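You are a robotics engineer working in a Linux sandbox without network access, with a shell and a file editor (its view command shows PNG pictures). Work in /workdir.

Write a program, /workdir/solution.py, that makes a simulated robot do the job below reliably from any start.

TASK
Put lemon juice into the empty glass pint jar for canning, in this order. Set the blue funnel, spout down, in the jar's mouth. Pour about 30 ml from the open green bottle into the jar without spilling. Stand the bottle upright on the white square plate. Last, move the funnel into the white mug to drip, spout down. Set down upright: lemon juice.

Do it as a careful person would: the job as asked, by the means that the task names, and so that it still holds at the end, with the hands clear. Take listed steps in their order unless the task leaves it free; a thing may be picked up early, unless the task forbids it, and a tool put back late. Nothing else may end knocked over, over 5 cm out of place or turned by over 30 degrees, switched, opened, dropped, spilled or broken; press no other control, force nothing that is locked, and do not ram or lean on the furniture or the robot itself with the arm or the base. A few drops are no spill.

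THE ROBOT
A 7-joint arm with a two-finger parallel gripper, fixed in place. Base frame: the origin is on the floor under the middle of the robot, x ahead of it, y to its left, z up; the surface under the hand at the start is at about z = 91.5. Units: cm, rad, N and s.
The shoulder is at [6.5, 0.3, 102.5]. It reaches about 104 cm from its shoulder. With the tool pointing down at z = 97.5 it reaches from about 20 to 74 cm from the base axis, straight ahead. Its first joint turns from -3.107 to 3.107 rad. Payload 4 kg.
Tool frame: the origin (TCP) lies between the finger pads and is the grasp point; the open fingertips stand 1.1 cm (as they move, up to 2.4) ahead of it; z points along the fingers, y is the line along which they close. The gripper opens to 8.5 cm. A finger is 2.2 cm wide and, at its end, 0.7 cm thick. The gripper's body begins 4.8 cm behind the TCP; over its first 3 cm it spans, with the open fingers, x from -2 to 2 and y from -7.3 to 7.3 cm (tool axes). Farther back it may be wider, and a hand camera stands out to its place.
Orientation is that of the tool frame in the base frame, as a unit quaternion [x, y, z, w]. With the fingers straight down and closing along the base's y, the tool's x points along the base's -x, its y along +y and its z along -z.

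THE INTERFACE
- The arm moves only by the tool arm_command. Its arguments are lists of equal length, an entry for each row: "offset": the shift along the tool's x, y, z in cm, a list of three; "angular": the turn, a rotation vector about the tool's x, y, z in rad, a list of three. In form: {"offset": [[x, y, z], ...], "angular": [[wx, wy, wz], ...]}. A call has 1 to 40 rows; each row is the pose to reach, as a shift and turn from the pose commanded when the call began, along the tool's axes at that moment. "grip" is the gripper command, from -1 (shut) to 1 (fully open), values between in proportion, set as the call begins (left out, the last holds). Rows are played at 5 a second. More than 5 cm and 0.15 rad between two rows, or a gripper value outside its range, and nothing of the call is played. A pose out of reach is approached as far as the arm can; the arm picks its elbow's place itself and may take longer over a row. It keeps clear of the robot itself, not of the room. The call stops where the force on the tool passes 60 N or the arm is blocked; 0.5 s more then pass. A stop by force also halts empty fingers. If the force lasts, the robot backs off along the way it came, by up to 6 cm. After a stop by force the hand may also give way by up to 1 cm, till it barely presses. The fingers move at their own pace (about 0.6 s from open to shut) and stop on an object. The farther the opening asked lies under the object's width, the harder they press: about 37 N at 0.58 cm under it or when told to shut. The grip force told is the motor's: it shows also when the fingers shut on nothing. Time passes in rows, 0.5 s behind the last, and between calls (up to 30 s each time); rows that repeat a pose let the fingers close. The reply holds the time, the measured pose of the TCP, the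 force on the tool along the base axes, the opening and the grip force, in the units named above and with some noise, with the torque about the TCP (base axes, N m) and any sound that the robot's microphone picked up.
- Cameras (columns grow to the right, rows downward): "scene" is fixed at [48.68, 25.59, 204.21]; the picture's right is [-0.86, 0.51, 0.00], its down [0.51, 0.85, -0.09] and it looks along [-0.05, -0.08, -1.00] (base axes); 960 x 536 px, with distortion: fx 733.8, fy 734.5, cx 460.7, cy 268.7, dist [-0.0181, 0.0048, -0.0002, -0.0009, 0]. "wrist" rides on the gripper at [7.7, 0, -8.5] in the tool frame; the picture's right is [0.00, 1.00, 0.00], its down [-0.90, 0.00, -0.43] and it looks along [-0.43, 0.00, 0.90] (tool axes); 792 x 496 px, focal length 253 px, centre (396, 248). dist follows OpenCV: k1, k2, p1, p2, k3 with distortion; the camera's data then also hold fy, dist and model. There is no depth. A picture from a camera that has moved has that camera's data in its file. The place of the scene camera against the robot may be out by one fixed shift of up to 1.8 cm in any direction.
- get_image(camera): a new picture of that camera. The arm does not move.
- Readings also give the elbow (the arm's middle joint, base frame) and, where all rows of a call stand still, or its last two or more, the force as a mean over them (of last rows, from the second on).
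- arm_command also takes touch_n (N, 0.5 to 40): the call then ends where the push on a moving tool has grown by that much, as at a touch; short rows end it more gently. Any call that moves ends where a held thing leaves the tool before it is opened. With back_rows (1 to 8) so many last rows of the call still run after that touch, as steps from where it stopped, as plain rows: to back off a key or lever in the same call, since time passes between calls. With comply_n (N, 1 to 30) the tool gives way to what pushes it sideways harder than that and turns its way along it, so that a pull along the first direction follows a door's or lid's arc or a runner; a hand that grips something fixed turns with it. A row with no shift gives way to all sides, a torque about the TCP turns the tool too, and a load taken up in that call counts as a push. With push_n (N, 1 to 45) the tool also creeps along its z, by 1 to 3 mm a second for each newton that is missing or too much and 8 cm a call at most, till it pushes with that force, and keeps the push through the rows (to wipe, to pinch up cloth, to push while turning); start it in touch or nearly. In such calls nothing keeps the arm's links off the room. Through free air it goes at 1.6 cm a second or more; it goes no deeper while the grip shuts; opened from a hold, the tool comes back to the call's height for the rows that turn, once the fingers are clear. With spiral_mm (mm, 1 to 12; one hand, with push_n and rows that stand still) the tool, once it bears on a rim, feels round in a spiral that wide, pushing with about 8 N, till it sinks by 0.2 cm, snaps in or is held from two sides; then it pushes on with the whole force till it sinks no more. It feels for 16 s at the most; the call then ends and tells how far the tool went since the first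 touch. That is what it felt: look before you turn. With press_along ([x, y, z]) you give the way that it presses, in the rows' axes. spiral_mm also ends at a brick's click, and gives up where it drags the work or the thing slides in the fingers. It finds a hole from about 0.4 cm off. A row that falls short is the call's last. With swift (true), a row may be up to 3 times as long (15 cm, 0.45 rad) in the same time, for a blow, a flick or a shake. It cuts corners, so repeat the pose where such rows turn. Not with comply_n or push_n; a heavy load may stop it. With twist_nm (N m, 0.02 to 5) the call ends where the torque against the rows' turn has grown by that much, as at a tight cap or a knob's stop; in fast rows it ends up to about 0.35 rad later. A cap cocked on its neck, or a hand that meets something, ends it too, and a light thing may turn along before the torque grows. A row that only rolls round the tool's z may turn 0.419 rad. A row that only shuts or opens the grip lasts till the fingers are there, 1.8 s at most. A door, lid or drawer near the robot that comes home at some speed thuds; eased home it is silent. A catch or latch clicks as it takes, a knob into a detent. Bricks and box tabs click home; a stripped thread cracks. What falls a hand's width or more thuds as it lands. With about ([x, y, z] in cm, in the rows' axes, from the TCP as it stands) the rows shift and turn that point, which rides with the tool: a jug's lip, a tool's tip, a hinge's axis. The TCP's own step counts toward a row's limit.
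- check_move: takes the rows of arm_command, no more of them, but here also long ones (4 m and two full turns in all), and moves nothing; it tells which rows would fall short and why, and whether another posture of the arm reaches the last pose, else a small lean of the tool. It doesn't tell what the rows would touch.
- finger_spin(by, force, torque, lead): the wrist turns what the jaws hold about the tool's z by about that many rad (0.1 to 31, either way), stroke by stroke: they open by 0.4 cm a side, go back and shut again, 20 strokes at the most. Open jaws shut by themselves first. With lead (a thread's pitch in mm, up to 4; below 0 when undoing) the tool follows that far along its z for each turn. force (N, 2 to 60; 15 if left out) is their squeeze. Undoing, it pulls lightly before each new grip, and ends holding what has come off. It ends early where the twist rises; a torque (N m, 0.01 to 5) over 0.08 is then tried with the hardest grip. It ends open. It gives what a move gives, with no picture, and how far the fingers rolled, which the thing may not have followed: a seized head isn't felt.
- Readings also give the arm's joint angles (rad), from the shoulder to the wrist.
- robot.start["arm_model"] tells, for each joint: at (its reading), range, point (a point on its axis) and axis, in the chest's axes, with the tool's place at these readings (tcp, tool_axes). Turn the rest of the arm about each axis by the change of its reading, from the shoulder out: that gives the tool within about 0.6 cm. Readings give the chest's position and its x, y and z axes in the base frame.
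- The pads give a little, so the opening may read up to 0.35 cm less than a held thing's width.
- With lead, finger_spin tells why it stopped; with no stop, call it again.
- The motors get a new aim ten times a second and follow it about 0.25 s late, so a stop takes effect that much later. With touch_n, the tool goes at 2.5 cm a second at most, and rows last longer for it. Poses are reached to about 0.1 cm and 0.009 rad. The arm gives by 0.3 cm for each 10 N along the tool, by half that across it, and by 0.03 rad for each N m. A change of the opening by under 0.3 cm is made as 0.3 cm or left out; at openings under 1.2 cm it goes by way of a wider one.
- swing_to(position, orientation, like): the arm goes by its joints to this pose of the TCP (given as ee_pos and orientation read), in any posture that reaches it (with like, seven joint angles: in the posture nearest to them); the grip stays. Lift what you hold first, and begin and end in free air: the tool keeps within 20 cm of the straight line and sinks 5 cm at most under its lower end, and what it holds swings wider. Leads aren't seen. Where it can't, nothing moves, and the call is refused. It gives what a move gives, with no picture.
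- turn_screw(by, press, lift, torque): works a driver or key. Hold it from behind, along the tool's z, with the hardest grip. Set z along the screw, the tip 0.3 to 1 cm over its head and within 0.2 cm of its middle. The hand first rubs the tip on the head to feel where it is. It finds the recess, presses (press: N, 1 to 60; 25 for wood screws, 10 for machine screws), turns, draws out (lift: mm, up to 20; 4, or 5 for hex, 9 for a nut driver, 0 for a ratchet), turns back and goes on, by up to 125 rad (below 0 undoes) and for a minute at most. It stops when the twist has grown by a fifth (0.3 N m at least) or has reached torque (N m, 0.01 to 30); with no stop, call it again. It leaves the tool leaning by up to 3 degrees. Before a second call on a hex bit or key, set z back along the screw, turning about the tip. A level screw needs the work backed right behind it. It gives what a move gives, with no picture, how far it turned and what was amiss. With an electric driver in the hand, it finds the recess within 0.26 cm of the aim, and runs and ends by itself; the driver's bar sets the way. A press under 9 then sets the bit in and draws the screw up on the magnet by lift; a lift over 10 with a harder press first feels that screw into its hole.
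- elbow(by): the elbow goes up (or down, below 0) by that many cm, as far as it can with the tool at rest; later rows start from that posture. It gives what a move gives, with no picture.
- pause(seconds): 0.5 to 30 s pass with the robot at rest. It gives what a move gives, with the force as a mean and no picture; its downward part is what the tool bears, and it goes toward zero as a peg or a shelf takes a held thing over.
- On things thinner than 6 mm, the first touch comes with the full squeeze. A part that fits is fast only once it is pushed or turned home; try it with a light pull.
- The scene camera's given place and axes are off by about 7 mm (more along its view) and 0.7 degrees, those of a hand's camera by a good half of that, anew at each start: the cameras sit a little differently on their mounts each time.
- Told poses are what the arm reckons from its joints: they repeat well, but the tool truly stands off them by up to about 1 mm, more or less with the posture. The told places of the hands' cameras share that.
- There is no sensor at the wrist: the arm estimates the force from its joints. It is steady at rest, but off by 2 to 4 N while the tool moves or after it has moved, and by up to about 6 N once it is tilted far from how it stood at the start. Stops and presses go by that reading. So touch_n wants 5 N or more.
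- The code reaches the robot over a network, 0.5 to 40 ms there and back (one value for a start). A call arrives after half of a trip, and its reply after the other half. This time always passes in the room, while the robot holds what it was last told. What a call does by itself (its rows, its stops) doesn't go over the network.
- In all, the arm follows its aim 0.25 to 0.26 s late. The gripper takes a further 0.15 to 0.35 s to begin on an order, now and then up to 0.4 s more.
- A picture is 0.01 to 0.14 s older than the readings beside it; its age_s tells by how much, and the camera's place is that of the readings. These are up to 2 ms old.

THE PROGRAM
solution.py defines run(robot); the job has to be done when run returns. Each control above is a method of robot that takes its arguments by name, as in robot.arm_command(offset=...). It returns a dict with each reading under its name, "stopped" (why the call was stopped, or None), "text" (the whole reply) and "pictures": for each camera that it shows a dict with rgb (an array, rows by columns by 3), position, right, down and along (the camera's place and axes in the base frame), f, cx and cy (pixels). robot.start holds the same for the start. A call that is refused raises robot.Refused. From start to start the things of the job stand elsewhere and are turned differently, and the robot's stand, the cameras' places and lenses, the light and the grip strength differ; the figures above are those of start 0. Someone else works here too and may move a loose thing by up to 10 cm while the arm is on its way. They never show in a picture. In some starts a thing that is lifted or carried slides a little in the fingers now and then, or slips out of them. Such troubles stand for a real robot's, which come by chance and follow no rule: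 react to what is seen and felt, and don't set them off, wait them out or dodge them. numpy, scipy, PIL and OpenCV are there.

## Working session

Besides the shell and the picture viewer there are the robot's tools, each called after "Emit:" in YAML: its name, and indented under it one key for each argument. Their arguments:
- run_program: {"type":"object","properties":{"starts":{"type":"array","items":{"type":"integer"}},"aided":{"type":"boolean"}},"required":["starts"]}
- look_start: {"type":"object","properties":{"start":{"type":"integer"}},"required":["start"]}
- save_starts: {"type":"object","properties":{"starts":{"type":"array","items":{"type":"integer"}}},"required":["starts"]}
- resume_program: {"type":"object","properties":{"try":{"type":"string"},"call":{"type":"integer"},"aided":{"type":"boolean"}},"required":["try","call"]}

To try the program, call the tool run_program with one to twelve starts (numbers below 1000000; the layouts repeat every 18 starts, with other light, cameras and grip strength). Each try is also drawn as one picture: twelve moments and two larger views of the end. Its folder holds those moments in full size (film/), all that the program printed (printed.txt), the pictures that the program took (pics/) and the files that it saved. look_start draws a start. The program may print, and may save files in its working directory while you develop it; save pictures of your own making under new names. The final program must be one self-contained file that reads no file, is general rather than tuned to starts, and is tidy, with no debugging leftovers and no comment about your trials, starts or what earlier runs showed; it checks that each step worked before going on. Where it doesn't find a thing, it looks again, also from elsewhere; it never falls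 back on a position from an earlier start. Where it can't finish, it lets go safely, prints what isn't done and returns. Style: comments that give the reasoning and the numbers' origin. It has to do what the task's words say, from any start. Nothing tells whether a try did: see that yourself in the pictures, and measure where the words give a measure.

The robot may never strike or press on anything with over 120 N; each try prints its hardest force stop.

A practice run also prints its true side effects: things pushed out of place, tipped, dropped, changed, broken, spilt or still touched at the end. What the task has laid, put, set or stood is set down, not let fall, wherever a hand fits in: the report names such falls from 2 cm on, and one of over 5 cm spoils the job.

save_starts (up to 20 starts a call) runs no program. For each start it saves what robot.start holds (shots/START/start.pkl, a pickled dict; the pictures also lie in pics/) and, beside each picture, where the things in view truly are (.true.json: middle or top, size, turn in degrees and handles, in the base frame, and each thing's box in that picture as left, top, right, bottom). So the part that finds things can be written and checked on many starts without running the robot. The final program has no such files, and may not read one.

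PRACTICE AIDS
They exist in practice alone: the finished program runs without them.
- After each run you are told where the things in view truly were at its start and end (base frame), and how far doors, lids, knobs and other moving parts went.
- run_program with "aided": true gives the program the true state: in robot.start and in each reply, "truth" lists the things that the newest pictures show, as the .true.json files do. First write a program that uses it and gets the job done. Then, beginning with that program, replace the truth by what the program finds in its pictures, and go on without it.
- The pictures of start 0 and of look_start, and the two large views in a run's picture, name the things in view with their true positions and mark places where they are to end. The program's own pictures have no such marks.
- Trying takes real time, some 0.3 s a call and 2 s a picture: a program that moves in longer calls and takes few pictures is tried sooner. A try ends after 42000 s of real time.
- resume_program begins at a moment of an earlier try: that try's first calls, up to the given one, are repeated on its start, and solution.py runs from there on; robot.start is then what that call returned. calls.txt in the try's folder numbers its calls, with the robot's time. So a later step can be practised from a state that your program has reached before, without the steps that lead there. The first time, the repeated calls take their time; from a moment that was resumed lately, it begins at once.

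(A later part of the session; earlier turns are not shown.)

```bash
cd /workdir/dev; cat src/b_see.py
```

```text
# ---------------------------------------------------------------------------------------------- pictures

# How strongly a pixel has a colour, from its red, green and blue. Differences of channels change
# linearly across a blurred edge, so the middle of their step is the true edge.
TINTS = {
    "blue": lambda r, g, b: np.minimum(b - r, 1.8 * (g - r)),   # the navy pot and the stove lack the green
    "yellow": lambda r, g, b: np.minimum.reduce([r - b, 2.5 * r - 2 * g, 3 * g - 2 * r]),   # not lime, not wood
    "juice": lambda r, g, b: 0.6 * r + g - b,                   # juice is brighter than the empty green wall
    "green": lambda r, g, b: np.minimum(g - b, 4 * (g - r)),
    "red": lambda r, g, b: r - 2 * g + b,
    "white": lambda r, g, b: np.minimum(np.minimum(r, g), b),
    "grey": lambda r, g, b: (r + g + b) / 3,
}


# mount corrects a camera's told place: a shift and a turn (rad) in its own axes. gains undo its colour cast.
Camera = namedtuple("Camera", "name mount gains", defaults=[np.zeros(6), np.ones(3)])
COUNTER_HUE = np.array([1.04, 1.0, 1.0])    # the counter's red, green and blue in neutral light


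class View:
    """A picture and the camera that took it."""

    def __init__(self, picture, camera):
        self.picture, self.camera, self.tints = picture, camera, {}
        told = np.array([picture["right"], picture["down"], picture["along"]], float)
        self.place = np.asarray(picture["position"], float) + camera.mount[:3] @ told
        self.axes = Rotation.from_rotvec(camera.mount[3:]).as_matrix().T @ told
        self.focal = np.array([picture["f"], picture.get("fy") or picture["f"]], float)
        self.middle = np.array([picture["cx"], picture["cy"]], float)
        self.size = np.array(np.shape(picture["rgb"])[1::-1])

    def mounted(self, mount):
        view = View(self.picture, self.camera._replace(mount=mount))
        view.tints = self.tints
        return view

    def shifted(self, xy):
        return self.mounted(self.camera.mount + np.r_[self.axes[:, :2] @ xy, 0, 0, 0])

    def balanced(self):
        """The view with gains that give the counter its own hue. None is under 1, so that glare stays white."""
        gains = self.camera.gains * COUNTER_HUE / self.counter()
        return View(self.picture, self.camera._replace(gains=gains / gains.min()))

    def counter(self):
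        """The colour of the counter, which fills most of the space in front of the robot."""
        points = Chart((48.0, 6.0), 20.0, cell=1.0).points(0)
        x, y = self.project(points[self.sees(points)]).astype(int).T
        rgb = np.asarray(self.picture["rgb"])
        return np.median(rgb[y, x] if len(x) else rgb.reshape(-1, 3), axis=0) * self.camera.gains

    def tint(self, name):
        if name not in self.tints:
            rgb = np.minimum(self.picture["rgb"] * self.camera.gains, 255).astype(np.float32)
            self.tints[name] = TINTS[name](*cv2.split(cv2.GaussianBlur(rgb, (0, 0), 0.6)))
        return self.tints[name]

    def project(self, points):
        local = (points - self.place) @ self.axes.T
        xy = local[..., :2] / np.maximum(local[..., 2:], 0.5)
        if self.picture.get("dist") is not None:
            k1, k2, p1, p2, k3 = self.picture["dist"]
            x, y = xy[..., 0], xy[..., 1]
            r2 = np.minimum(x * x + y * y, 2.0)
            xy = xy * (1 + r2 * (k1 + r2 * (k2 + r2 * k3)))[..., None] + np.stack(
                [2 * p1 * x * y + p2 * (r2 + 2 * x * x), p1 * (r2 + 2 * y * y) + 2 * p2 * x * y], -1)
        return xy * self.focal + self.middle

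    def shows(self, pixels):
        return np.all((pixels > 2) & (pixels < self.size - 3), axis=-1)

    def sees(self, points):
        """Whether points lie in the picture and, for the wrist camera, not behind the open hand."""
        pixels = self.project(points)
        right, down = np.moveaxis((pixels - self.middle) / self.focal, -1, 0)
        # The palm's edge, the gap between the fingers, and their tips and arms, as the wrist pictures show them.
        hand = (down > 0.55) | ((abs(right) > 0.28) & (down > np.maximum(0.08, abs(right) / 2 - 0.17)))
        return self.shows(pixels) & ~(hand & (self.camera.name == "wrist"))

    def sample(self, name, points):
        """A tint at a two-dimensional array of points in space."""
        pixels = self.project(points).astype(np.float32)
        return cv2.remap(self.tint(name), pixels, None, cv2.INTER_LINEAR, borderMode=cv2.BORDER_REPLICATE)


class Chart:
    """A level grid onto which pictures are laid, so that a rim at a known height shows in its true size."""

    def __init__(self, middle, half, cell=0.2):
        self.cell = cell
        steps = np.arange(-half, half + cell / 2, cell)
        self.xy = np.stack(np.meshgrid(middle[0] + steps, middle[1] + steps), -1)

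    def points(self, height):
        return np.dstack([self.xy, np.full(self.xy.shape[:2], COUNTER + height)])

    def draw(self, view, name, height):
        return view.sample(name, self.points(height))

    def share(self, view, name, height):
        """A tint as a share of the pixel's brightness, which shade does not change."""
        return self.draw(view, name, height) / (self.draw(view, "grey", height) + 15)

    def ring(self, image, inner, outer, weight=np.ones_like):
        """The mean of the image over a ring round each cell, weighted by a function of the bearing."""
        reach = int(outer / self.cell) + 1
        y, x = np.mgrid[-reach:reach + 1, -reach:reach + 1] * self.cell
        r = np.hypot(x, y)
        band = np.clip((r - inner) / self.cell + 0.5, 0, 1) * np.clip((outer - r) / self.cell + 0.5, 0, 1)
        return cv2.filter2D(image.astype(np.float32), -1, (band * weight(np.arctan2(y, x)) / band.sum()))

    def roundness(self, image, inner, outer, noise):
        """How well the edges in a ring round each cell run along that ring, from -1 to 1.

        The worst of its four sides counts, as a straight edge fits one side well.
        """
        gy, gx = np.gradient(image)
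        power = gx * gx + gy * gy + noise ** 2

        def side(bearing, wave):
            return lambda t: wave(2 * t) * 4 * np.maximum(np.cos(t - bearing), 0) ** 2

        return np.min([self.ring((gx * gx - gy * gy) / power, inner, outer, side(bearing, np.cos))
                       + self.ring(2 * gx * gy / power, inner, outer, side(bearing, np.sin))
                       for bearing in np.arange(4) * np.pi / 2], axis=0)

    def distance(self, xy):
        return np.linalg.norm(self.xy - np.asarray(xy)[:2], axis=-1)

    def peak(self, score):
        best = np.unravel_index(np.argmax(score), score.shape)
        top = np.clip(score - 0.85 * score[best], 0, None) * (self.distance(self.xy[best]) < 1.5) + 1e-15
        return np.tensordot(top, self.xy) / top.sum(), float(score[best])


def ramp(value, low, high):
    return np.clip((value - low) / (high - low), 0, 1)


def whiteness(chart, view, height):
    """0 for the counter and 1 for china."""
    counter = view.counter().mean()
    return ramp(chart.draw(view, "white", height), counter + 15, counter + 0.55 * (255 - counter))


def funnel_score(chart, view, height):
    blue = ramp(chart.share(view, "blue", height), 0.25, 0.55)
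    return chart.ring(blue, 4.2, FUNNEL_R - 0.2) - chart.ring(blue, FUNNEL_R + 0.2, FUNNEL_R + 1.2)


def bottle_score(chart, view, height):
    """A lime disc as wide as the bottle; the green spoon and spatula are too narrow to fill one."""
    green = ramp(chart.share(view, "green", height), 0.3, 0.55)
    return chart.ring(green, -1, BOTTLE_R - 0.4) - 0.5 * chart.ring(green, BOTTLE_R + 0.3, BOTTLE_R + 1.5)


def collar_score(chart, view, height):
    yellow = ramp(chart.share(view, "yellow", height), 0.25, 0.7)
    return chart.ring(yellow, 1.1, COLLAR_R + 0.1) - chart.ring(yellow, 2.0, 2.6)


def mug_score(chart, view, height):
    """A white rim with the counter outside it and shade within; the salt jar is white in the middle."""
    white = whiteness(chart, view, height)
    return (chart.ring(white, MUG_R - 0.5, MUG_R - 0.05) - chart.ring(white, MUG_R + 0.3, MUG_R + 1.0)
            - 0.4 * chart.ring(white, -1, 2.0))


def plate_score(chart, view, height):
    """A white disc, part of which the bottle may cover."""
    white, green = whiteness(chart, view, height), ramp(chart.share(view, "green", height), 0.3, 0.55)
    return chart.ring(np.maximum(white, green), -1, PLATE_R) - chart.ring(white, PLATE_R + 0.8, PLATE_R + 2.3)


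def jar_score(chart, view, height):
    """Clear glass shows only as fine rings. Rings round anything white, black or coloured are other things."""
    grey = chart.draw(view, "grey", height)
    tinted = [ramp(chart.share(view, name, height), 0.3, 0.6) for name in ("blue", "green", "red")]
    black = ramp(grey / view.counter().mean(), 0.65, 0.45)
    filled = np.maximum.reduce(tinted + [whiteness(chart, view, height), black])
    rings = chart.roundness(np.log(grey + 20), JAR_LIP_R - 0.7, JAR_LIP_R + 0.7, chart.cell / 4)
    return rings * (1 - ramp(chart.ring(filled, -1, MUG_R), 0.2, 0.45))


def berries_score(chart, view, height):
    return chart.ring(ramp(chart.share(view, "red", height), 0.4, 0.9), -1, 5.0)


WORK_AREA = Chart((57.0, 6.0), 40.0)    # all of the counter that the arm reaches with its hand pointing down
Kind = namedtuple("Kind", "score height least")     # least lies between the thing's score and clutter's
KINDS = {
    "funnel": Kind(funnel_score, FUNNEL_H, 0.35),
    "bottle": Kind(bottle_score, 17.0, 0.42),
    "collar": Kind(collar_score, COLLAR_Z, 0.15),
    "mug": Kind(mug_score, MUG_H, 0.2),
    "plate": Kind(plate_score, PLATE_H, 0.45),
    "jar": Kind(jar_score, JAR_H, 0.07),
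    "berries": Kind(berries_score, 9.0, 0.42),       # the tall jar of strawberries, only ever an obstacle
}


def rate(name, views, chart=WORK_AREA, height=None, avoid=()):
    """The best place for the named thing and its mean score there. avoid lists where other things stand."""
    kind = KINDS[name]
    height = kind.height if height is None else height
    shown = [view.sees(chart.points(height)) for view in views]
    score = sum(kind.score(chart, view, height) * seen for view, seen in zip(views, shown))
    score = score / np.maximum(sum(shown), 0.6 * len(views))
    for xy in avoid:
        score = score * (chart.distance(xy) > 6.0)
    return chart.peak(score)


def spot(name, views, chart=WORK_AREA, height=None, avoid=()):
    """Where the named thing stands, or None if nothing on the chart looks enough like it."""
    xy, score = rate(name, views, chart, height, avoid)
    return xy if score >= KINDS[name].least else None


def bare_places(view, chart):
    """The cells of the chart round which the counter is bare for a bottle's width."""
    shade = abs(np.log(chart.draw(view, "grey", 0) / view.counter().mean() + 0.01))
    tinted = [ramp(chart.share(view, name, 0), 0.3, 0.5) for name in ("blue", "green", "yellow", "red")]
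    covered = chart.ring(np.maximum.reduce(tinted + [ramp(shade, 0.4, 0.6)]), -1, BOTTLE_R + 1.5)
    return chart.xy[(covered < 0.02) & view.sees(chart.points(0))]


def stove_side(views):
    """The y of the stove's back: the upright plane on which the wrist pictures agree best."""
    x, z = np.meshgrid(np.arange(28, 72, 0.3), COUNTER + np.arange(3, 24, 0.3))
    places = np.arange(22, 50, 0.4)
    agreement = []
    for y in places:
        points = np.dstack([x, np.full_like(x, y), z])
        drawn = [np.log(view.sample("grey", points) + 20) for view in views]
        detail = [cv2.GaussianBlur(d, (0, 0), 1.5) - cv2.GaussianBlur(d, (0, 0), 6) for d in drawn]
        agreement.append(sum(np.corrcoef(a.ravel(), b.ravel())[0, 1] for a, b in zip(detail, detail[1:])))
    return float(places[np.nanargmax(agreement)])


def mouth_middle(view, xy, height):
    """The middle of a jar or mug seen from straight above, where all its rings are concentric."""
    radii = np.arange(2.3, 4.3, 0.05)[:, None, None] * circle(1.0, count=90)

    def sharpness(middle):
        slope = np.diff(np.log(view.sample("grey", upright(middle, height).p + radii) + 20), axis=0)
        # Capping the slopes keeps a few highlights from outweighing the rest of a ring.
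        return np.sum(np.mean(slope / np.hypot(slope, 0.03), axis=1) ** 2)

    chart = Chart(xy, 0.6, cell=0.04)
    return chart.peak(np.apply_along_axis(sharpness, 2, chart.xy))[0]


FUNNEL_OUTLINE = np.r_[circle(FUNNEL_R), circle(SPOUT_R, -FUNNEL_H, 60)]    # from the middle of its rim
Match = namedtuple("Match", "points normals edges")
Fit = namedtuple("Fit", "pose mount support")   # support: per view, the share of the outline that met an edge
PROBES = 100                                    # points along the part of the outline that lies within a picture
# How far a guess of the funnel's pose may be off: along three axes (cm) and about them.
STANDING = (1.5, 1.5, 0.05, 0.3, 0.3, 0.01)     # on the counter
RESTING = (1.5, 1.5, 0.5, 4.0, 4.0, 0.01)       # on or in anything
PINCHED = (0.7, 0.03, 0.7, 0.5, 8.0, 0.01)      # in the tool's axes: it can only slide along the flat pads


def match_outline(view, pose, reach):
    """Points of the funnel's outline, their outward normals in the picture, and the edges found along these."""
    pixels = view.project(pose.carry(FUNNEL_OUTLINE))
    a = cv2.convexHull(pixels.astype(np.float32), returnPoints=False).ravel()
    b = np.roll(a, -1)
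    # Long sides of the hull bridge the hollows between rim and spout, and are no edges of the funnel.
    real = (np.linalg.norm(FUNNEL_OUTLINE[a] - FUNNEL_OUTLINE[b], axis=1) < 1.0) & view.shows(pixels[a])
    a, b = a[real], b[real]
    if len(a) < 10:
        return Match(np.zeros((0, 3)), np.zeros((0, 2)), np.zeros((0, 2)))
    sides = pixels[b] - pixels[a]
    lengths = np.linalg.norm(sides, axis=1) + 1e-9
    marks = (np.arange(PROBES) + 0.5) / PROBES * lengths.sum()
    k = np.searchsorted(np.cumsum(lengths), marks)
    share = (1 - (np.cumsum(lengths)[k] - marks) / lengths[k])[:, None]
    points = FUNNEL_OUTLINE[a[k]] * (1 - share) + FUNNEL_OUTLINE[b[k]] * share
    normals = np.c_[sides[k, 1], -sides[k, 0]] / lengths[k, None]
    start = view.project(pose.carry(points))
    offsets = np.arange(-reach - 1.5, reach + 1.6, 0.25)
    probes = start[:, None] + normals[:, None] * offsets[None, :, None]
    values = map_coordinates(view.tint("blue"), [probes[..., 1], probes[..., 0]], order=1, mode="nearest")
    if reach > 4:
        values = np.clip(values, 0, 45)     # hides the edges between lit and shaded blue from a wide search
    fall, offsets = values[:, :-12] - values[:, 12:], offsets[6:-6]
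    best = fall.max(1, keepdims=True)
    weights = np.clip(fall - 0.6 * best, 0, None) * (abs(offsets - offsets[fall.argmax(1), None]) < 3) + 1e-12
    edges = start + normals * (weights @ offsets / weights.sum(1))[:, None]
    good = (best[:, 0] > 15) & view.shows(edges)    # 15 is well over the grain of a picture
    return Match(points[good], normals[good], edges[good])


def fit_funnel(views, guess, leeway, frame=None, mount=None):
    """Move the funnel from a guessed pose until its outline lies on the edges in all views.

    leeway counts in the given frame, or else in the funnel's own. Given a mount to start from, the camera's
    mount is fitted too, within the accuracy that it is told to have.
    """
    frame = frame or guess
    x, scale = np.zeros(6), np.r_[leeway[:3], np.radians(leeway[3:])]
    if mount is not None:
        x, scale = np.r_[x, mount], np.r_[scale, 0.35, 0.35, 0.8, [0.006] * 3]

    def unpack(x):
        pose = frame @ Pose(x[:3], Rotation.from_rotvec(x[3:6]).as_matrix()) @ frame.inverse() @ guess
        return pose, views if mount is None else [view.mounted(x[6:]) for view in views]

    def misses(x, matches):
        pose, cameras = unpack(x)
        return [np.sum((view.project(pose.carry(match.points)) - match.edges) * match.normals, axis=1)
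                for view, match in zip(cameras, matches)]

    def cost(x, matches, spread):
        # Cauchy's loss: edges of whatever hides part of the funnel count for little. A wide search trusts
        # its edges less, and so keeps closer to the guess.
        miss = np.concatenate(misses(x, matches))
        return np.r_[np.sign(miss) * 0.6 * np.sqrt(np.log1p((miss / spread) ** 2)), x / scale]

    for reach in (30, 20, 12, 6, 3, 3):     # pixels
        pose, cameras = unpack(x)
        matches = [match_outline(view, pose, reach) for view in cameras]
        x = least_squares(cost, x, x_scale=scale, args=(matches, reach / 5), max_nfev=30).x
    return Fit(unpack(x)[0], x[6:], np.array([np.sum(abs(miss) < 1.5) / PROBES for miss in misses(x, matches)]))


def collar_in(view, guess, within, squash=1.0):
    """The middle of the bottle's collar in a close view, no farther than within from a guessed pose; or None.

    Its left, right and lower ends in the picture fix it; the neck hides its far side.
    The soft bottle narrows in the grip, from foot to neck: squash scales it along the guess's y.
    """
    band = np.r_[circle(COLLAR_R, COLLAR_H / 2), circle(COLLAR_R, -COLLAR_H / 2)] * [1, squash, 1] @ guess.R.T
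    tint = view.tint("yellow")

    def ends(middle):
        pixels = view.project(middle + band)
        return np.r_[pixels[:, 0].min(), pixels.max(0)]

    def edge(profile, index):
        """Where a profile steps, to a part of a pixel, near the given index."""
        steps = abs(np.diff(profile[index - 4:index + 4]))
        return index - 3.5 + np.average(np.arange(7), weights=np.clip(steps - 0.25 * steps.max(), 0, None) + 1e-9)

    # Opening the mask takes off slivers of the stove's orange sticker. A sheen can cut the collar in two, so
    # the blobs are also taken with gaps of a quarter of its width closed.
    yellow, found = (tint > 0.35 * (view.tint("grey") + 15)).astype(np.uint8), []
    yellow = cv2.morphologyEx(yellow, cv2.MORPH_OPEN, np.ones((3, 1)))
    closed = cv2.morphologyEx(yellow, cv2.MORPH_CLOSE, np.ones((1, 2 * int(np.ptp(ends(guess.p)[:2]) / 8) + 1)))
    blobs = np.vstack([cv2.connectedComponentsWithStats(mask)[2][1:] for mask in (yellow, closed)])
    for x, y, w, h, area in blobs:
        if area > 40 and h < 1.3 * w and view.shows(np.array([[x - 2, y + h - 2], [x + w + 2, y + h + 2]])).all():
            across, down = tint[y:y + h].max(0), tint[:, x + 2 * w // 5:x + 3 * w // 5 + 1].mean(1)
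            seen = np.array([edge(across, x), edge(across, x + w), edge(down, y + h)])
            found.append(least_squares(lambda middle, seen=seen: ends(middle) - seen, guess.p, max_nfev=20).x)
    best = min(found, key=lambda middle: np.linalg.norm(middle - guess.p), default=None)
    return best if best is not None and np.linalg.norm(best - guess.p) < within else None


def label_shows(grasp):
    """Whether the camera sees the label's top edge above the palm, with this grasp on the bottle."""
    sight = grasp.inverse().carry(np.array([-BOTTLE_R, 0, LABEL_TOP])) - CAMERA
    return -sight[0] < 1.77 * sight[2]      # the palm's edge lies a little over 60 degrees below the tool's z


def bottle_in_hand(view, tool, guess, squash):
    """The pose of the held bottle's foot, from its collar and the top edge of its label; or None.

    The guess has x along the fingers and y across them. The flat pads let the bottle turn only about y.
    """
    collar = collar_in(view, guess @ Pose(COLLAR_Z * UP, np.eye(3)), 3.0, squash)
    if collar is None:
        return None
    edge = circle(BOTTLE_R, LABEL_TOP) * [1, squash, 1]
    edge = edge[edge[:, 0] < -0.7 * BOTTLE_R]

    def pitched(degrees):
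        return Pose(collar, guess.R @ turn([0, 1, 0], degrees)) @ Pose(-COLLAR_Z * UP, np.eye(3))

    def contrast(degrees):
        above, below = view.sample("green", pitched(degrees).carry(edge + np.array([0.12, -0.12])[:, None, None] * UP))
        return np.mean(np.clip(above, 0, 70) - np.clip(below, 0, 70))

    # Where the palm or a sheen hides the label's edge, the bottle is taken not to have turned.
    if not label_shows(pitched(0.0).inverse() @ tool):
        return pitched(0.0)
    return pitched(summit(contrast, np.arange(-15, 15, 0.1), least=15) or 0.0)


def juice_level(view, bottle, squash):
    """The height of the juice over the foot of the upright bottle, or None.

    The far edge of the surface is used, because the label can hide the near one.
    """
    level_axes = along(bottle.p, bottle.R[:, 2]).R.T @ bottle.R
    arc = circle(1.0) * [1, squash, 1]
    arc = arc[arc[:, 0] > 0.4] @ level_axes.T

    def contrast(level):
        edge = bottle.carry(level * UP) + arc * np.interp(level, BOTTLE_Z, BOTTLE_INSIDE)
        juice, wall = view.sample("juice", edge + np.array([-0.1, 0.1])[:, None, None] * UP)
        return np.mean(np.clip(juice - wall, -40, 40))

    return summit(contrast, np.arange(9.0, 20.0, 0.01), least=8)


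def summit(function, values, least):
    """The middle of a function's highest peak over the values, or None if that stays under least."""
    heights = np.array([function(value) for value in values])
    best = np.argmax(heights)
    if heights[best] < least:
        return None
    weights = np.clip(heights - 0.5 * heights[best], 0, None)
    hills = np.cumsum(weights == 0)
    return float(np.average(values, weights=weights * (hills == hills[best])))
```

```bash
cd /workdir/dev; cat src/c_plan.py
```

```text
# ---------------------------------------------------------------------------------------------- planning

def box(x, y, z):
    """Points, 2 cm apart at most, on the faces of a box given by its three spans."""
    axes = [np.linspace(low, high, int((high - low) / 2) + 2) for low, high in (x, y, z)]
    points = np.stack(np.meshgrid(*axes), -1).reshape(-1, 3)
    return points[np.isin(points[:, 0], x).astype(int) + np.isin(points[:, 1], y) + np.isin(points[:, 2], z) >= 2]


def hand_body(opening):
    """Points on the hand in the tool frame: the told sizes, and the rest measured in scene pictures."""
    half, tip = opening / 2, np.interp(opening, [0, 5, 8.5], [2.4, 2.1, 1.1])
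    knuckle = np.interp(opening, [0, 8.5], [6.6, 7.4])
    finger = np.r_[box((-1.1, 1.1), (half, half + 0.7), (-1.2, tip)),
                   box((-1.4, 1.4), (half, half + 2.0), (-3.5, -2.0)),
                   box((-2.0, 2.0), (3.0, knuckle), (-9.7, -4.5))]
    wrist = [circle(4.7, z, 10) for z in np.arange(-30, -13, 3.0)]
    return np.vstack([finger, finger * [1, -1, 1], circle(3.8, -8, 12), circle(3.8, -11, 12), *wrist,
                      box((-5.5, -3.5), (-2.0, 2.0), (-12.0, -8.5)),        # the block under the hand
                      box((6.5, 9.5), (-2.5, 2.5), (-11.0, -8.5)),          # the camera
                      box((4.5, 7.7), (-4.8, 4.8), (-17.0, -13.5))])        # the housing behind it


FUNNEL_BODY = np.r_[circle(FUNNEL_R, 0, 20), circle(SPOUT_R, -FUNNEL_H, 10)]
BOTTLE_BODY = np.vstack([circle(np.interp(z, BOTTLE_Z, BOTTLE_OUTSIDE), z, 12)
                         for z in np.r_[0:17:2.5, 17:BOTTLE_H:0.6]])


class Room:
    """Where things stand, and how far a point is from them."""

    # Upright cylinders (radius, height) that enclose each thing; the mug's takes in its handle.
    HULLS = {"jar": [(4.5, JAR_H)], "mug": [(7.7, MUG_H)], "berries": [(8.0, 23.0)], "plate": [(12.5, PLATE_H)],
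             "bottle": [(BOTTLE_R, 19.0), (3.3, 21.0), (2.0, BOTTLE_H)]}
    POST = (-6.0, 17.0, 4.0, 250.0)     # the scene camera's post on the robot's stand
    RIGHT_LIMIT = -42.0                 # the canning pot stands beyond this y

    def __init__(self):
        self.xy = {}            # name -> place on the counter
        self.funnel = None      # pose of the middle of the funnel's rim
        self.stove = None       # y of the stove's back
        self.snags = []         # places of the tool at which a step failed

    def but(self, funnel=None, **places):
        """The room as it would be with some things elsewhere."""
        room = copy.copy(self)
        room.xy, room.funnel = {**self.xy, **places}, funnel or self.funnel
        return room

    def funnel_in(self, vessel):
        height = self.funnel.p[2] - COUNTER
        return abs(height - SEATS.get(vessel, np.inf)) < 1.0 and lean(self.funnel.R[:, 2]) < 15

    def footing(self, xy):
        """The height of what the bottle stands on at this place."""
        return PLATE_FLOOR if apart(xy, self.xy["plate"]) < PLATE_R else 0.0

    def bottle_on_plate(self):
        # The plate's flat floor reaches 6.5 cm from its middle.
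        return "plate" in self.xy and apart(self.xy["bottle"], self.xy["plate"]) < 6.5 - BOTTLE_R

    def gap(self, points, skip=(), floor=2.0):
        """The least distance from the points to anything; floor allows for flat clutter on the counter."""
        cylinders = [(*xy, radius, COUNTER + height) for name, xy in self.xy.items() if name not in skip
                     for radius, height in self.HULLS[name]] + [self.POST]
        if "funnel" not in skip:
            top = self.funnel.p[2] + FUNNEL_R * np.sin(np.radians(lean(self.funnel.R[:, 2])))
            cylinders.append((*self.funnel.p[:2], FUNNEL_R, top))
        x, y, z = np.reshape(points, (-1, 3)).T
        outside = [(np.hypot(x - cx, y - cy) - radius, z - top) for cx, cy, radius, top in cylinders]
        # The ledge on top of the stove's back stands out by 1 cm.
        outside.append((self.stove - 1.0 - y, z - COUNTER - STOVE_H))
        gaps = [np.where((a > 0) & (b > 0), np.hypot(a, b), np.maximum(a, b)).min() for a, b in outside]
        return min(*gaps, z.min() - COUNTER - floor, y.min() - self.RIGHT_LIMIT)

    def sweep(self, body, poses, **options):
        return self.gap(np.array([pose.carry(body) for pose in poses]), **options)


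class Chain:
    """The arm's joints, to rehearse paths: left to itself, the arm takes the smallest joint steps."""

    LINK_R = 6.0        # encloses the links round the lines between the joints

    def __init__(self, start):
        model, chest = start["arm_model"], Pose(np.array(start["chest position"]), np.array(start["chest axes"]).T)
        self.zero, self.limits = np.array(model["at"]), np.array(model["range"])
        self.points = chest.carry(np.array(model["point"]))
        self.axes = np.array([unit(chest.R @ axis) for axis in model["axis"]])
        self.tool = chest @ Pose(np.array(model["tcp"]), np.array(model["tool_axes"]).T)

    def place(self, angles):
        """The tool's pose, and a point on and the direction of each joint's axis."""
        link, points, axes = Pose(np.zeros(3), np.eye(3)), [], []
        turns = Rotation.from_rotvec(self.axes * (angles - self.zero)[:, None]).as_matrix()
        for point, axis, rotation in zip(self.points, self.axes, turns):
            points.append(link.carry(point))
            axes.append(link.R @ axis)
            link = link @ Pose(point - rotation @ point, rotation)
        return link @ self.tool, np.array(points), np.array(axes)

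    def rehearse(self, angles, poses, room):
        """The angles after the poses, and how near (rad) a joint came to a limit; None if the arm cannot follow."""
        angles, links, spare = np.array(angles, float), [], np.inf
        for pose in poses:
            for _ in range(2):
                tool, points, axes = self.place(angles)
                miss = np.r_[(pose.p - tool.p) / 100, Rotation.from_matrix(pose.R @ tool.R.T).as_rotvec()]
                step = np.linalg.pinv(np.r_[np.cross(axes, tool.p - points).T / 100, axes.T]) @ miss
                angles += step
                spare = min(spare, (angles - self.limits[:, 0]).min(), (self.limits[:, 1] - angles).min())
                if abs(step).max() > 0.3 or spare < 0.04:
                    return None
            links += [np.linspace(points[1], points[3], 8)[3:], np.linspace(points[3], points[5], 8)]
        return (angles, spare) if room.gap(np.vstack(links)) > self.LINK_R else None


def overhead(start, goal, z):
    """Up to the height z, across, and down to the goal."""
    return [start, start.at_height(max(z, start.p[2])), goal.at_height(max(z, goal.p[2])), goal]


def effort(a, b):
    """The cost of turning the hand: a quarter turn is worth 1 cm of gap."""
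    return Rotation.from_matrix(a.R.T @ b.R).magnitude() / (np.pi / 2)


def pinch(funnel, bearing, flip):
    """The tool's pose with the fingers astride the funnel's wall, at this bearing round its rim."""
    wall = turn(UP, bearing) @ turn([0, 1, 0], FUNNEL_WALL)
    across, down = flip * wall[:, 0], -wall[:, 2]
    # The fingertips end 3 cm down the wall: that allows for sliding, and stays above a vessel's lip.
    return funnel @ Pose(WALL_R * heading(bearing) + 0.6 * down, np.c_[np.cross(across, down), across, down])


# ---------------------------------------------------------------------------------------------- pouring

AMOUNT, ENOUGH = 30.0, 27.0     # the amount asked for, and the least that is not topped up
FIRST_DIP = 21.0                # too much cannot be taken back, and a first dip can give a third more than meant
SURPLUS = 12.0                  # measured: the bottle pours as if it held about this much more than its level says
ROW = 0.2                       # s per row
CARRY = 12.5                    # the bottle's foot stays above the mug and the salt jar, even if it slides
# Gripped at this height and pitch, the bottle shows its collar, its juice and its label to the camera.
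BOTTLE_GRIP = Pose(np.array([-0.4, 0.0, 14.8]), tool_axes(0, 5))
HOLDING_HAND = hand_body(7.0)
SLICES = np.linspace(BOTTLE_Z[0], BOTTLE_H, 240)
SLICE_R = np.interp(SLICES, BOTTLE_Z, BOTTLE_INSIDE)


def volume(level):
    return float(np.interp(level, SLICES, np.cumsum(np.pi * SLICE_R ** 2) * (SLICES[1] - SLICES[0])))


def capacity(tilt, head=0.0):
    """What the tilted bottle holds with the juice standing this far over its lip."""
    cos, sin = np.cos(np.radians(tilt)), np.sin(np.radians(tilt))
    surface = BOTTLE_H * cos - SLICE_R[-1] * sin + np.asarray(head)[..., None]
    chord = np.clip((SLICES * cos - surface) / (sin * SLICE_R), -1, 1)
    return np.sum(SLICE_R ** 2 * (np.arccos(chord) - chord * np.sqrt(1 - chord ** 2)), -1) * (SLICES[1] - SLICES[0])


def outflow(juice, tilts):
    """What runs out while the bottle passes these tilts, a row each.

    The rate, 21 ml/s at 1 cm of head and about in proportion to it, is fitted to measured pours.
    """
    heads, left = np.linspace(0, 2, 11), juice
    for tilt in np.interp(np.arange(0, len(tilts) - 1, 0.25), np.arange(len(tilts)), tilts):
        left -= ROW / 4 * 21.0 * np.interp(left, capacity(tilt, heads), heads) ** 1.07
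    return juice - left


def dip(juice, wanted):
    """The tilts, a row each, of a short dip that pours the wanted amount.

    A slow trickle creeps back along the neck and splashes, so the bottle goes briskly some 4 degrees past
    the tilt at which it begins to run. It is righted while it still runs, which also makes the amount
    depend less on knowing that tilt exactly.
    """
    onset = brentq(lambda tilt: capacity(tilt) - juice, 40, 110)
    hold = max(2, round(wanted / 2.0) - 1)

    def tilts(past):
        return onset + np.r_[-5.0, -0.5, [past] * hold, -2.0, -8.0, -10.0]

    return tilts(brentq(lambda past: outflow(juice, tilts(past)) - wanted, 0, 7.5))


def surplus_shown(juice, tilts, poured):
    """The surplus that explains what a dip gave. It varies, as the bottle can sit a degree askew in the pads."""
    spread = SURPLUS + np.linspace(-35, 35, 15)
    return float(np.interp(poured, [outflow(juice + surplus, tilts) for surplus in spread], spread))


def pouring_pose(rim, grasp, yaw, side, tilt):
    """The tool's pose with the bottle tilted about its x, which heads along yaw, to pour into the funnel."""
    axes = turn(UP, yaw) @ turn([1, 0, 0], side * tilt)
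    toward = -side * heading(yaw + 90)
    lip = np.array([0, -side * MOUTH_R, BOTTLE_H])
    # The stream falls in an arc: from 1 cm short of the middle it passes through the funnel's throat.
    short = np.interp(tilt, [0, 55], [11.5, 1.0])
    # The lip is as low as the funnel's rim allows under the bottle and the hand, and the mug under the foot.
    body = (np.r_[BOTTLE_BODY, grasp.carry(HOLDING_HAND)] - lip) @ axes.T - short * toward
    over_funnel = np.hypot(body[:, 0], body[:, 1]) < FUNNEL_R + 0.7
    foot = COUNTER + np.interp(tilt, [0, 60], [CARRY, MUG_H + 1.0])
    height = max(rim[2] + 0.8 - body[over_funnel, 2].min(initial=0.0), foot - ((BOTTLE_BODY - lip) @ axes[2]).min())
    return Pose(np.r_[rim[:2], height] - short * toward - axes @ lip, axes) @ grasp


# ---------------------------------------------------------------------------------------------- routes

# One way to do a move: the poses to pass, the least gap to things on the way, and a cost in cm of gap.
Route = namedtuple("Route", "poses gap cost way", defaults=[None])
HIGH = COUNTER + 36.0           # at this height the empty hand passes over the bottle and the stove's back
OPEN, ASTRIDE = 8.5, 3.0        # openings: the widest, and for going astride the funnel's wall
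# With this grip on the bottle the hand passes over the jar, and the palm just clears the bottle's shoulder.
STEEP_GRIP = Pose(np.array([-0.6, 0.0, 16.3]), tool_axes(0, 30))


class Planner:
    """Chooses routes for the arm from given joint angles in a given room.

    Each method returns a Route, or None. Given then, a function of the planner at a route's end and of that
    route, only routes are taken from which then finds a way on.
    """

    def __init__(self, chain, room, angles, pose=None):
        self.chain, self.room, self.angles = chain, room, np.array(angles, float)
        self.start = pose or chain.place(self.angles)[0]

    def priced(self, route):
        """Gaps under 4 cm count against a route, and so does passing where a step has failed before."""
        snags = sum(any(np.linalg.norm(pose.p - snag) < 2.0 for pose in route.poses) for snag in self.room.snags)
        return route._replace(cost=route.cost + np.interp(route.gap, [0, 1.5, 4], [8, 2.5, 0]) + 1.5 * snags)

    def best(self, routes, then=None):
        """The cheapest route that the arm can follow; a joint within 0.35 rad of its limit adds to the cost."""
        rehearsed = []
        for route in sorted((self.priced(route) for route in routes if route.gap > 0.3), key=lambda route: route.cost):
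            if len(rehearsed) >= (24 if then else 1) and route.cost >= min(r.cost for r, _ in rehearsed):
                break
            result = self.chain.rehearse(self.angles, through(route.poses), self.room)
            if result is not None:
                rehearsed.append((route._replace(cost=route.cost + 12 * max(0.35 - result[1], 0)), result[0]))
        found = []
        for route, angles in sorted(rehearsed, key=lambda pair: pair[0].cost):
            following = then(Planner(self.chain, self.room, angles, route.poses[-1]), route) if then else route
            if following is not None:
                found.append(route._replace(cost=route.cost + following.cost, gap=min(route.gap, following.gap))
                             if then else route)
                if not then or len(found) == 4:
                    break
        return min(found, key=lambda route: route.cost, default=None)

    def approaches(self, grasp, back, lift, opening, skip, floor, cost=0.0):
        """Ways for the empty hand: poses[3] is a look from back cm before the grasp, poses[4] the grasp."""
        hand, before = hand_body(opening), grasp.backed(back)
        last = [grasp, grasp.shifted(lift * UP)]
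        gap = self.room.sweep(hand, through([before, before] + last, step=2.0), skip=skip, floor=floor)
        if gap < 0:
            return []
        # High up, the wrist cannot bend the hand far down, so a lower way is offered too.
        ways = [overhead(self.start, before, z) for z in (before.p[2] + 6.0, HIGH)]
        return [Route(way + last, min(gap, self.room.sweep(hand, through(way), floor=floor)),
                      cost + extra + effort(self.start, grasp)) for way, extra in zip(ways, (0.3, 0.0))]

    def loaded_gap(self, body, grasp, opening, poses, skip):
        """The least gap of the hand and of the body that it holds, on a way through the poses."""
        points = np.r_[hand_body(opening), grasp.inverse().carry(body)]
        return self.room.sweep(points, through(poses), skip=skip, floor=-5.0)

    def take_funnel(self, vessel):
        funnel = self.room.funnel
        skip = ("funnel",) + tuple(name for name in SEATS if self.room.funnel_in(name))
        routes = [route for bearing in range(0, 360, 15) for flip in (1, -1)
                  for route in self.approaches(pinch(funnel, bearing, flip), 7.0, 4.5, ASTRIDE, skip, -2.0)]
        return self.best(routes, lambda then, route: then.carry_funnel(funnel.inverse() @ route.poses[4], vessel))

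    def carry_funnel(self, grasp, vessel):
        """poses[2] has the camera over the vessel, poses[4] the spout, and poses[5] has the funnel seated."""
        xy, routes = self.room.xy[vessel], []
        for yaw in range(0, 360, 15):
            seated = upright(xy, SEATS[vessel], yaw) @ grasp
            over = seated.shifted(3.8 * UP)     # the spout goes 2.2 cm into a vessel
            look = over.shifted(np.r_[xy - over.carry(CAMERA)[:2], 0])
            for rise in (0.0, 4.5, 12.0, 16.5):
                z = over.p[2] + rise
                poses = overhead(self.start, look, z)[:3] + [over.at_height(z), over, seated]
                gap = min(self.loaded_gap(FUNNEL_BODY, grasp, 0.4, poses[1:3], ("funnel",)),
                          self.loaded_gap(FUNNEL_BODY, grasp, 0.4, poses[2:], ("funnel", vessel)))
                routes.append(Route(poses + [seated.backed(7.0)], gap, effort(self.start, seated) + rise / 4))
                if gap > 2.0:
                    break
        return self.best(routes)

    def take_bottle(self, then):
        xy = self.room.xy["bottle"]
        return self.best([route for yaw in range(-30, 151, 5) for back in (10.0, 7.0) for route in self.approaches(
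            upright(xy, 0, yaw) @ BOTTLE_GRIP, back, 1.0, OPEN, ("bottle",), 6.0, cost=(10.0 - back) / 3)], then)

    def carries(self, grasp, poses, skip, way=None):
        """Ways to carry the bottle upright to the first of the poses, which becomes poses[3], and through the rest."""
        gap, routes = self.loaded_gap(BOTTLE_BODY, grasp, 7.0, poses, ("bottle",) + skip), []
        for foot in (CARRY, RIM_IN_JAR + 2.0) if gap > 0 else ():
            path = overhead(self.start, poses[0], COUNTER + foot + grasp.p[2])
            across = self.loaded_gap(BOTTLE_BODY, grasp, 7.0, path[1:3], ("bottle",))
            cost = effort(self.start, poses[0]) + (foot - CARRY) / 8
            # The bottle is measured in the fingers before the rest of the way, so a gap there counts double.
            routes.append(Route(path + poses[1:], min(2 * gap, across), cost, way))
        return routes

    def pour(self, grasp, deepest):
        """The route's way is the heading and the side to pour from."""
        tilts, routes = np.linspace(0, deepest, 15), []
        for way in ((yaw, side) for yaw in range(0, 151, 10) for side in (1, -1)):
            poses = [pouring_pose(self.room.funnel.p, grasp, *way, tilt) for tilt in tilts]
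            # The poses keep clear of the funnel and its jar by design.
            routes += self.carries(grasp, poses + poses[:1], ("funnel", "jar"), way)
        return self.best(routes, lambda then, _: then.stand_bottle(grasp, self.room.xy["plate"], PLATE_FLOOR))

    def stand_bottle(self, grasp, xy, height):
        """poses[4] has the bottle standing at this place."""
        goals = [upright(xy, height, yaw) @ grasp for yaw in range(-30, 151, 10)]
        return self.best([route for goal in goals for route in self.carries(
            grasp, [goal.shifted(3.0 * UP), goal, goal.backed(7.0)], ("plate",))])

    def serve(self, pouring):
        """The way to the bottle, from which it can be poured (if that is to be done) and stood on the plate."""
        if pouring:
            return self.take_bottle(lambda then, _: then.pour(BOTTLE_GRIP, 88.0))
        return self.take_bottle(lambda then, _: then.stand_bottle(BOTTLE_GRIP, self.room.xy["plate"], PLATE_FLOOR))

    def shift_bottle(self, xy):
        """The way to take the bottle with the steep grip and carry it low to this place; poses[7] stands it."""
        routes = []
        for yaw in range(-30, 121, 10):
            grasp, goal = (upright(place, 0, yaw) @ STEEP_GRIP for place in (self.room.xy["bottle"], xy))
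            for route in self.approaches(grasp, 9.0, 3.5, OPEN, ("bottle",), 6.0):
                poses = route.poses + [goal.shifted(3.5 * UP), goal, goal.backed(7.0)]
                gap = self.loaded_gap(BOTTLE_BODY, STEEP_GRIP, OPEN, poses[5:8], ("bottle", "plate"))
                routes.append(route._replace(poses=poses, gap=min(route.gap, gap)))
        return self.best(routes)
```

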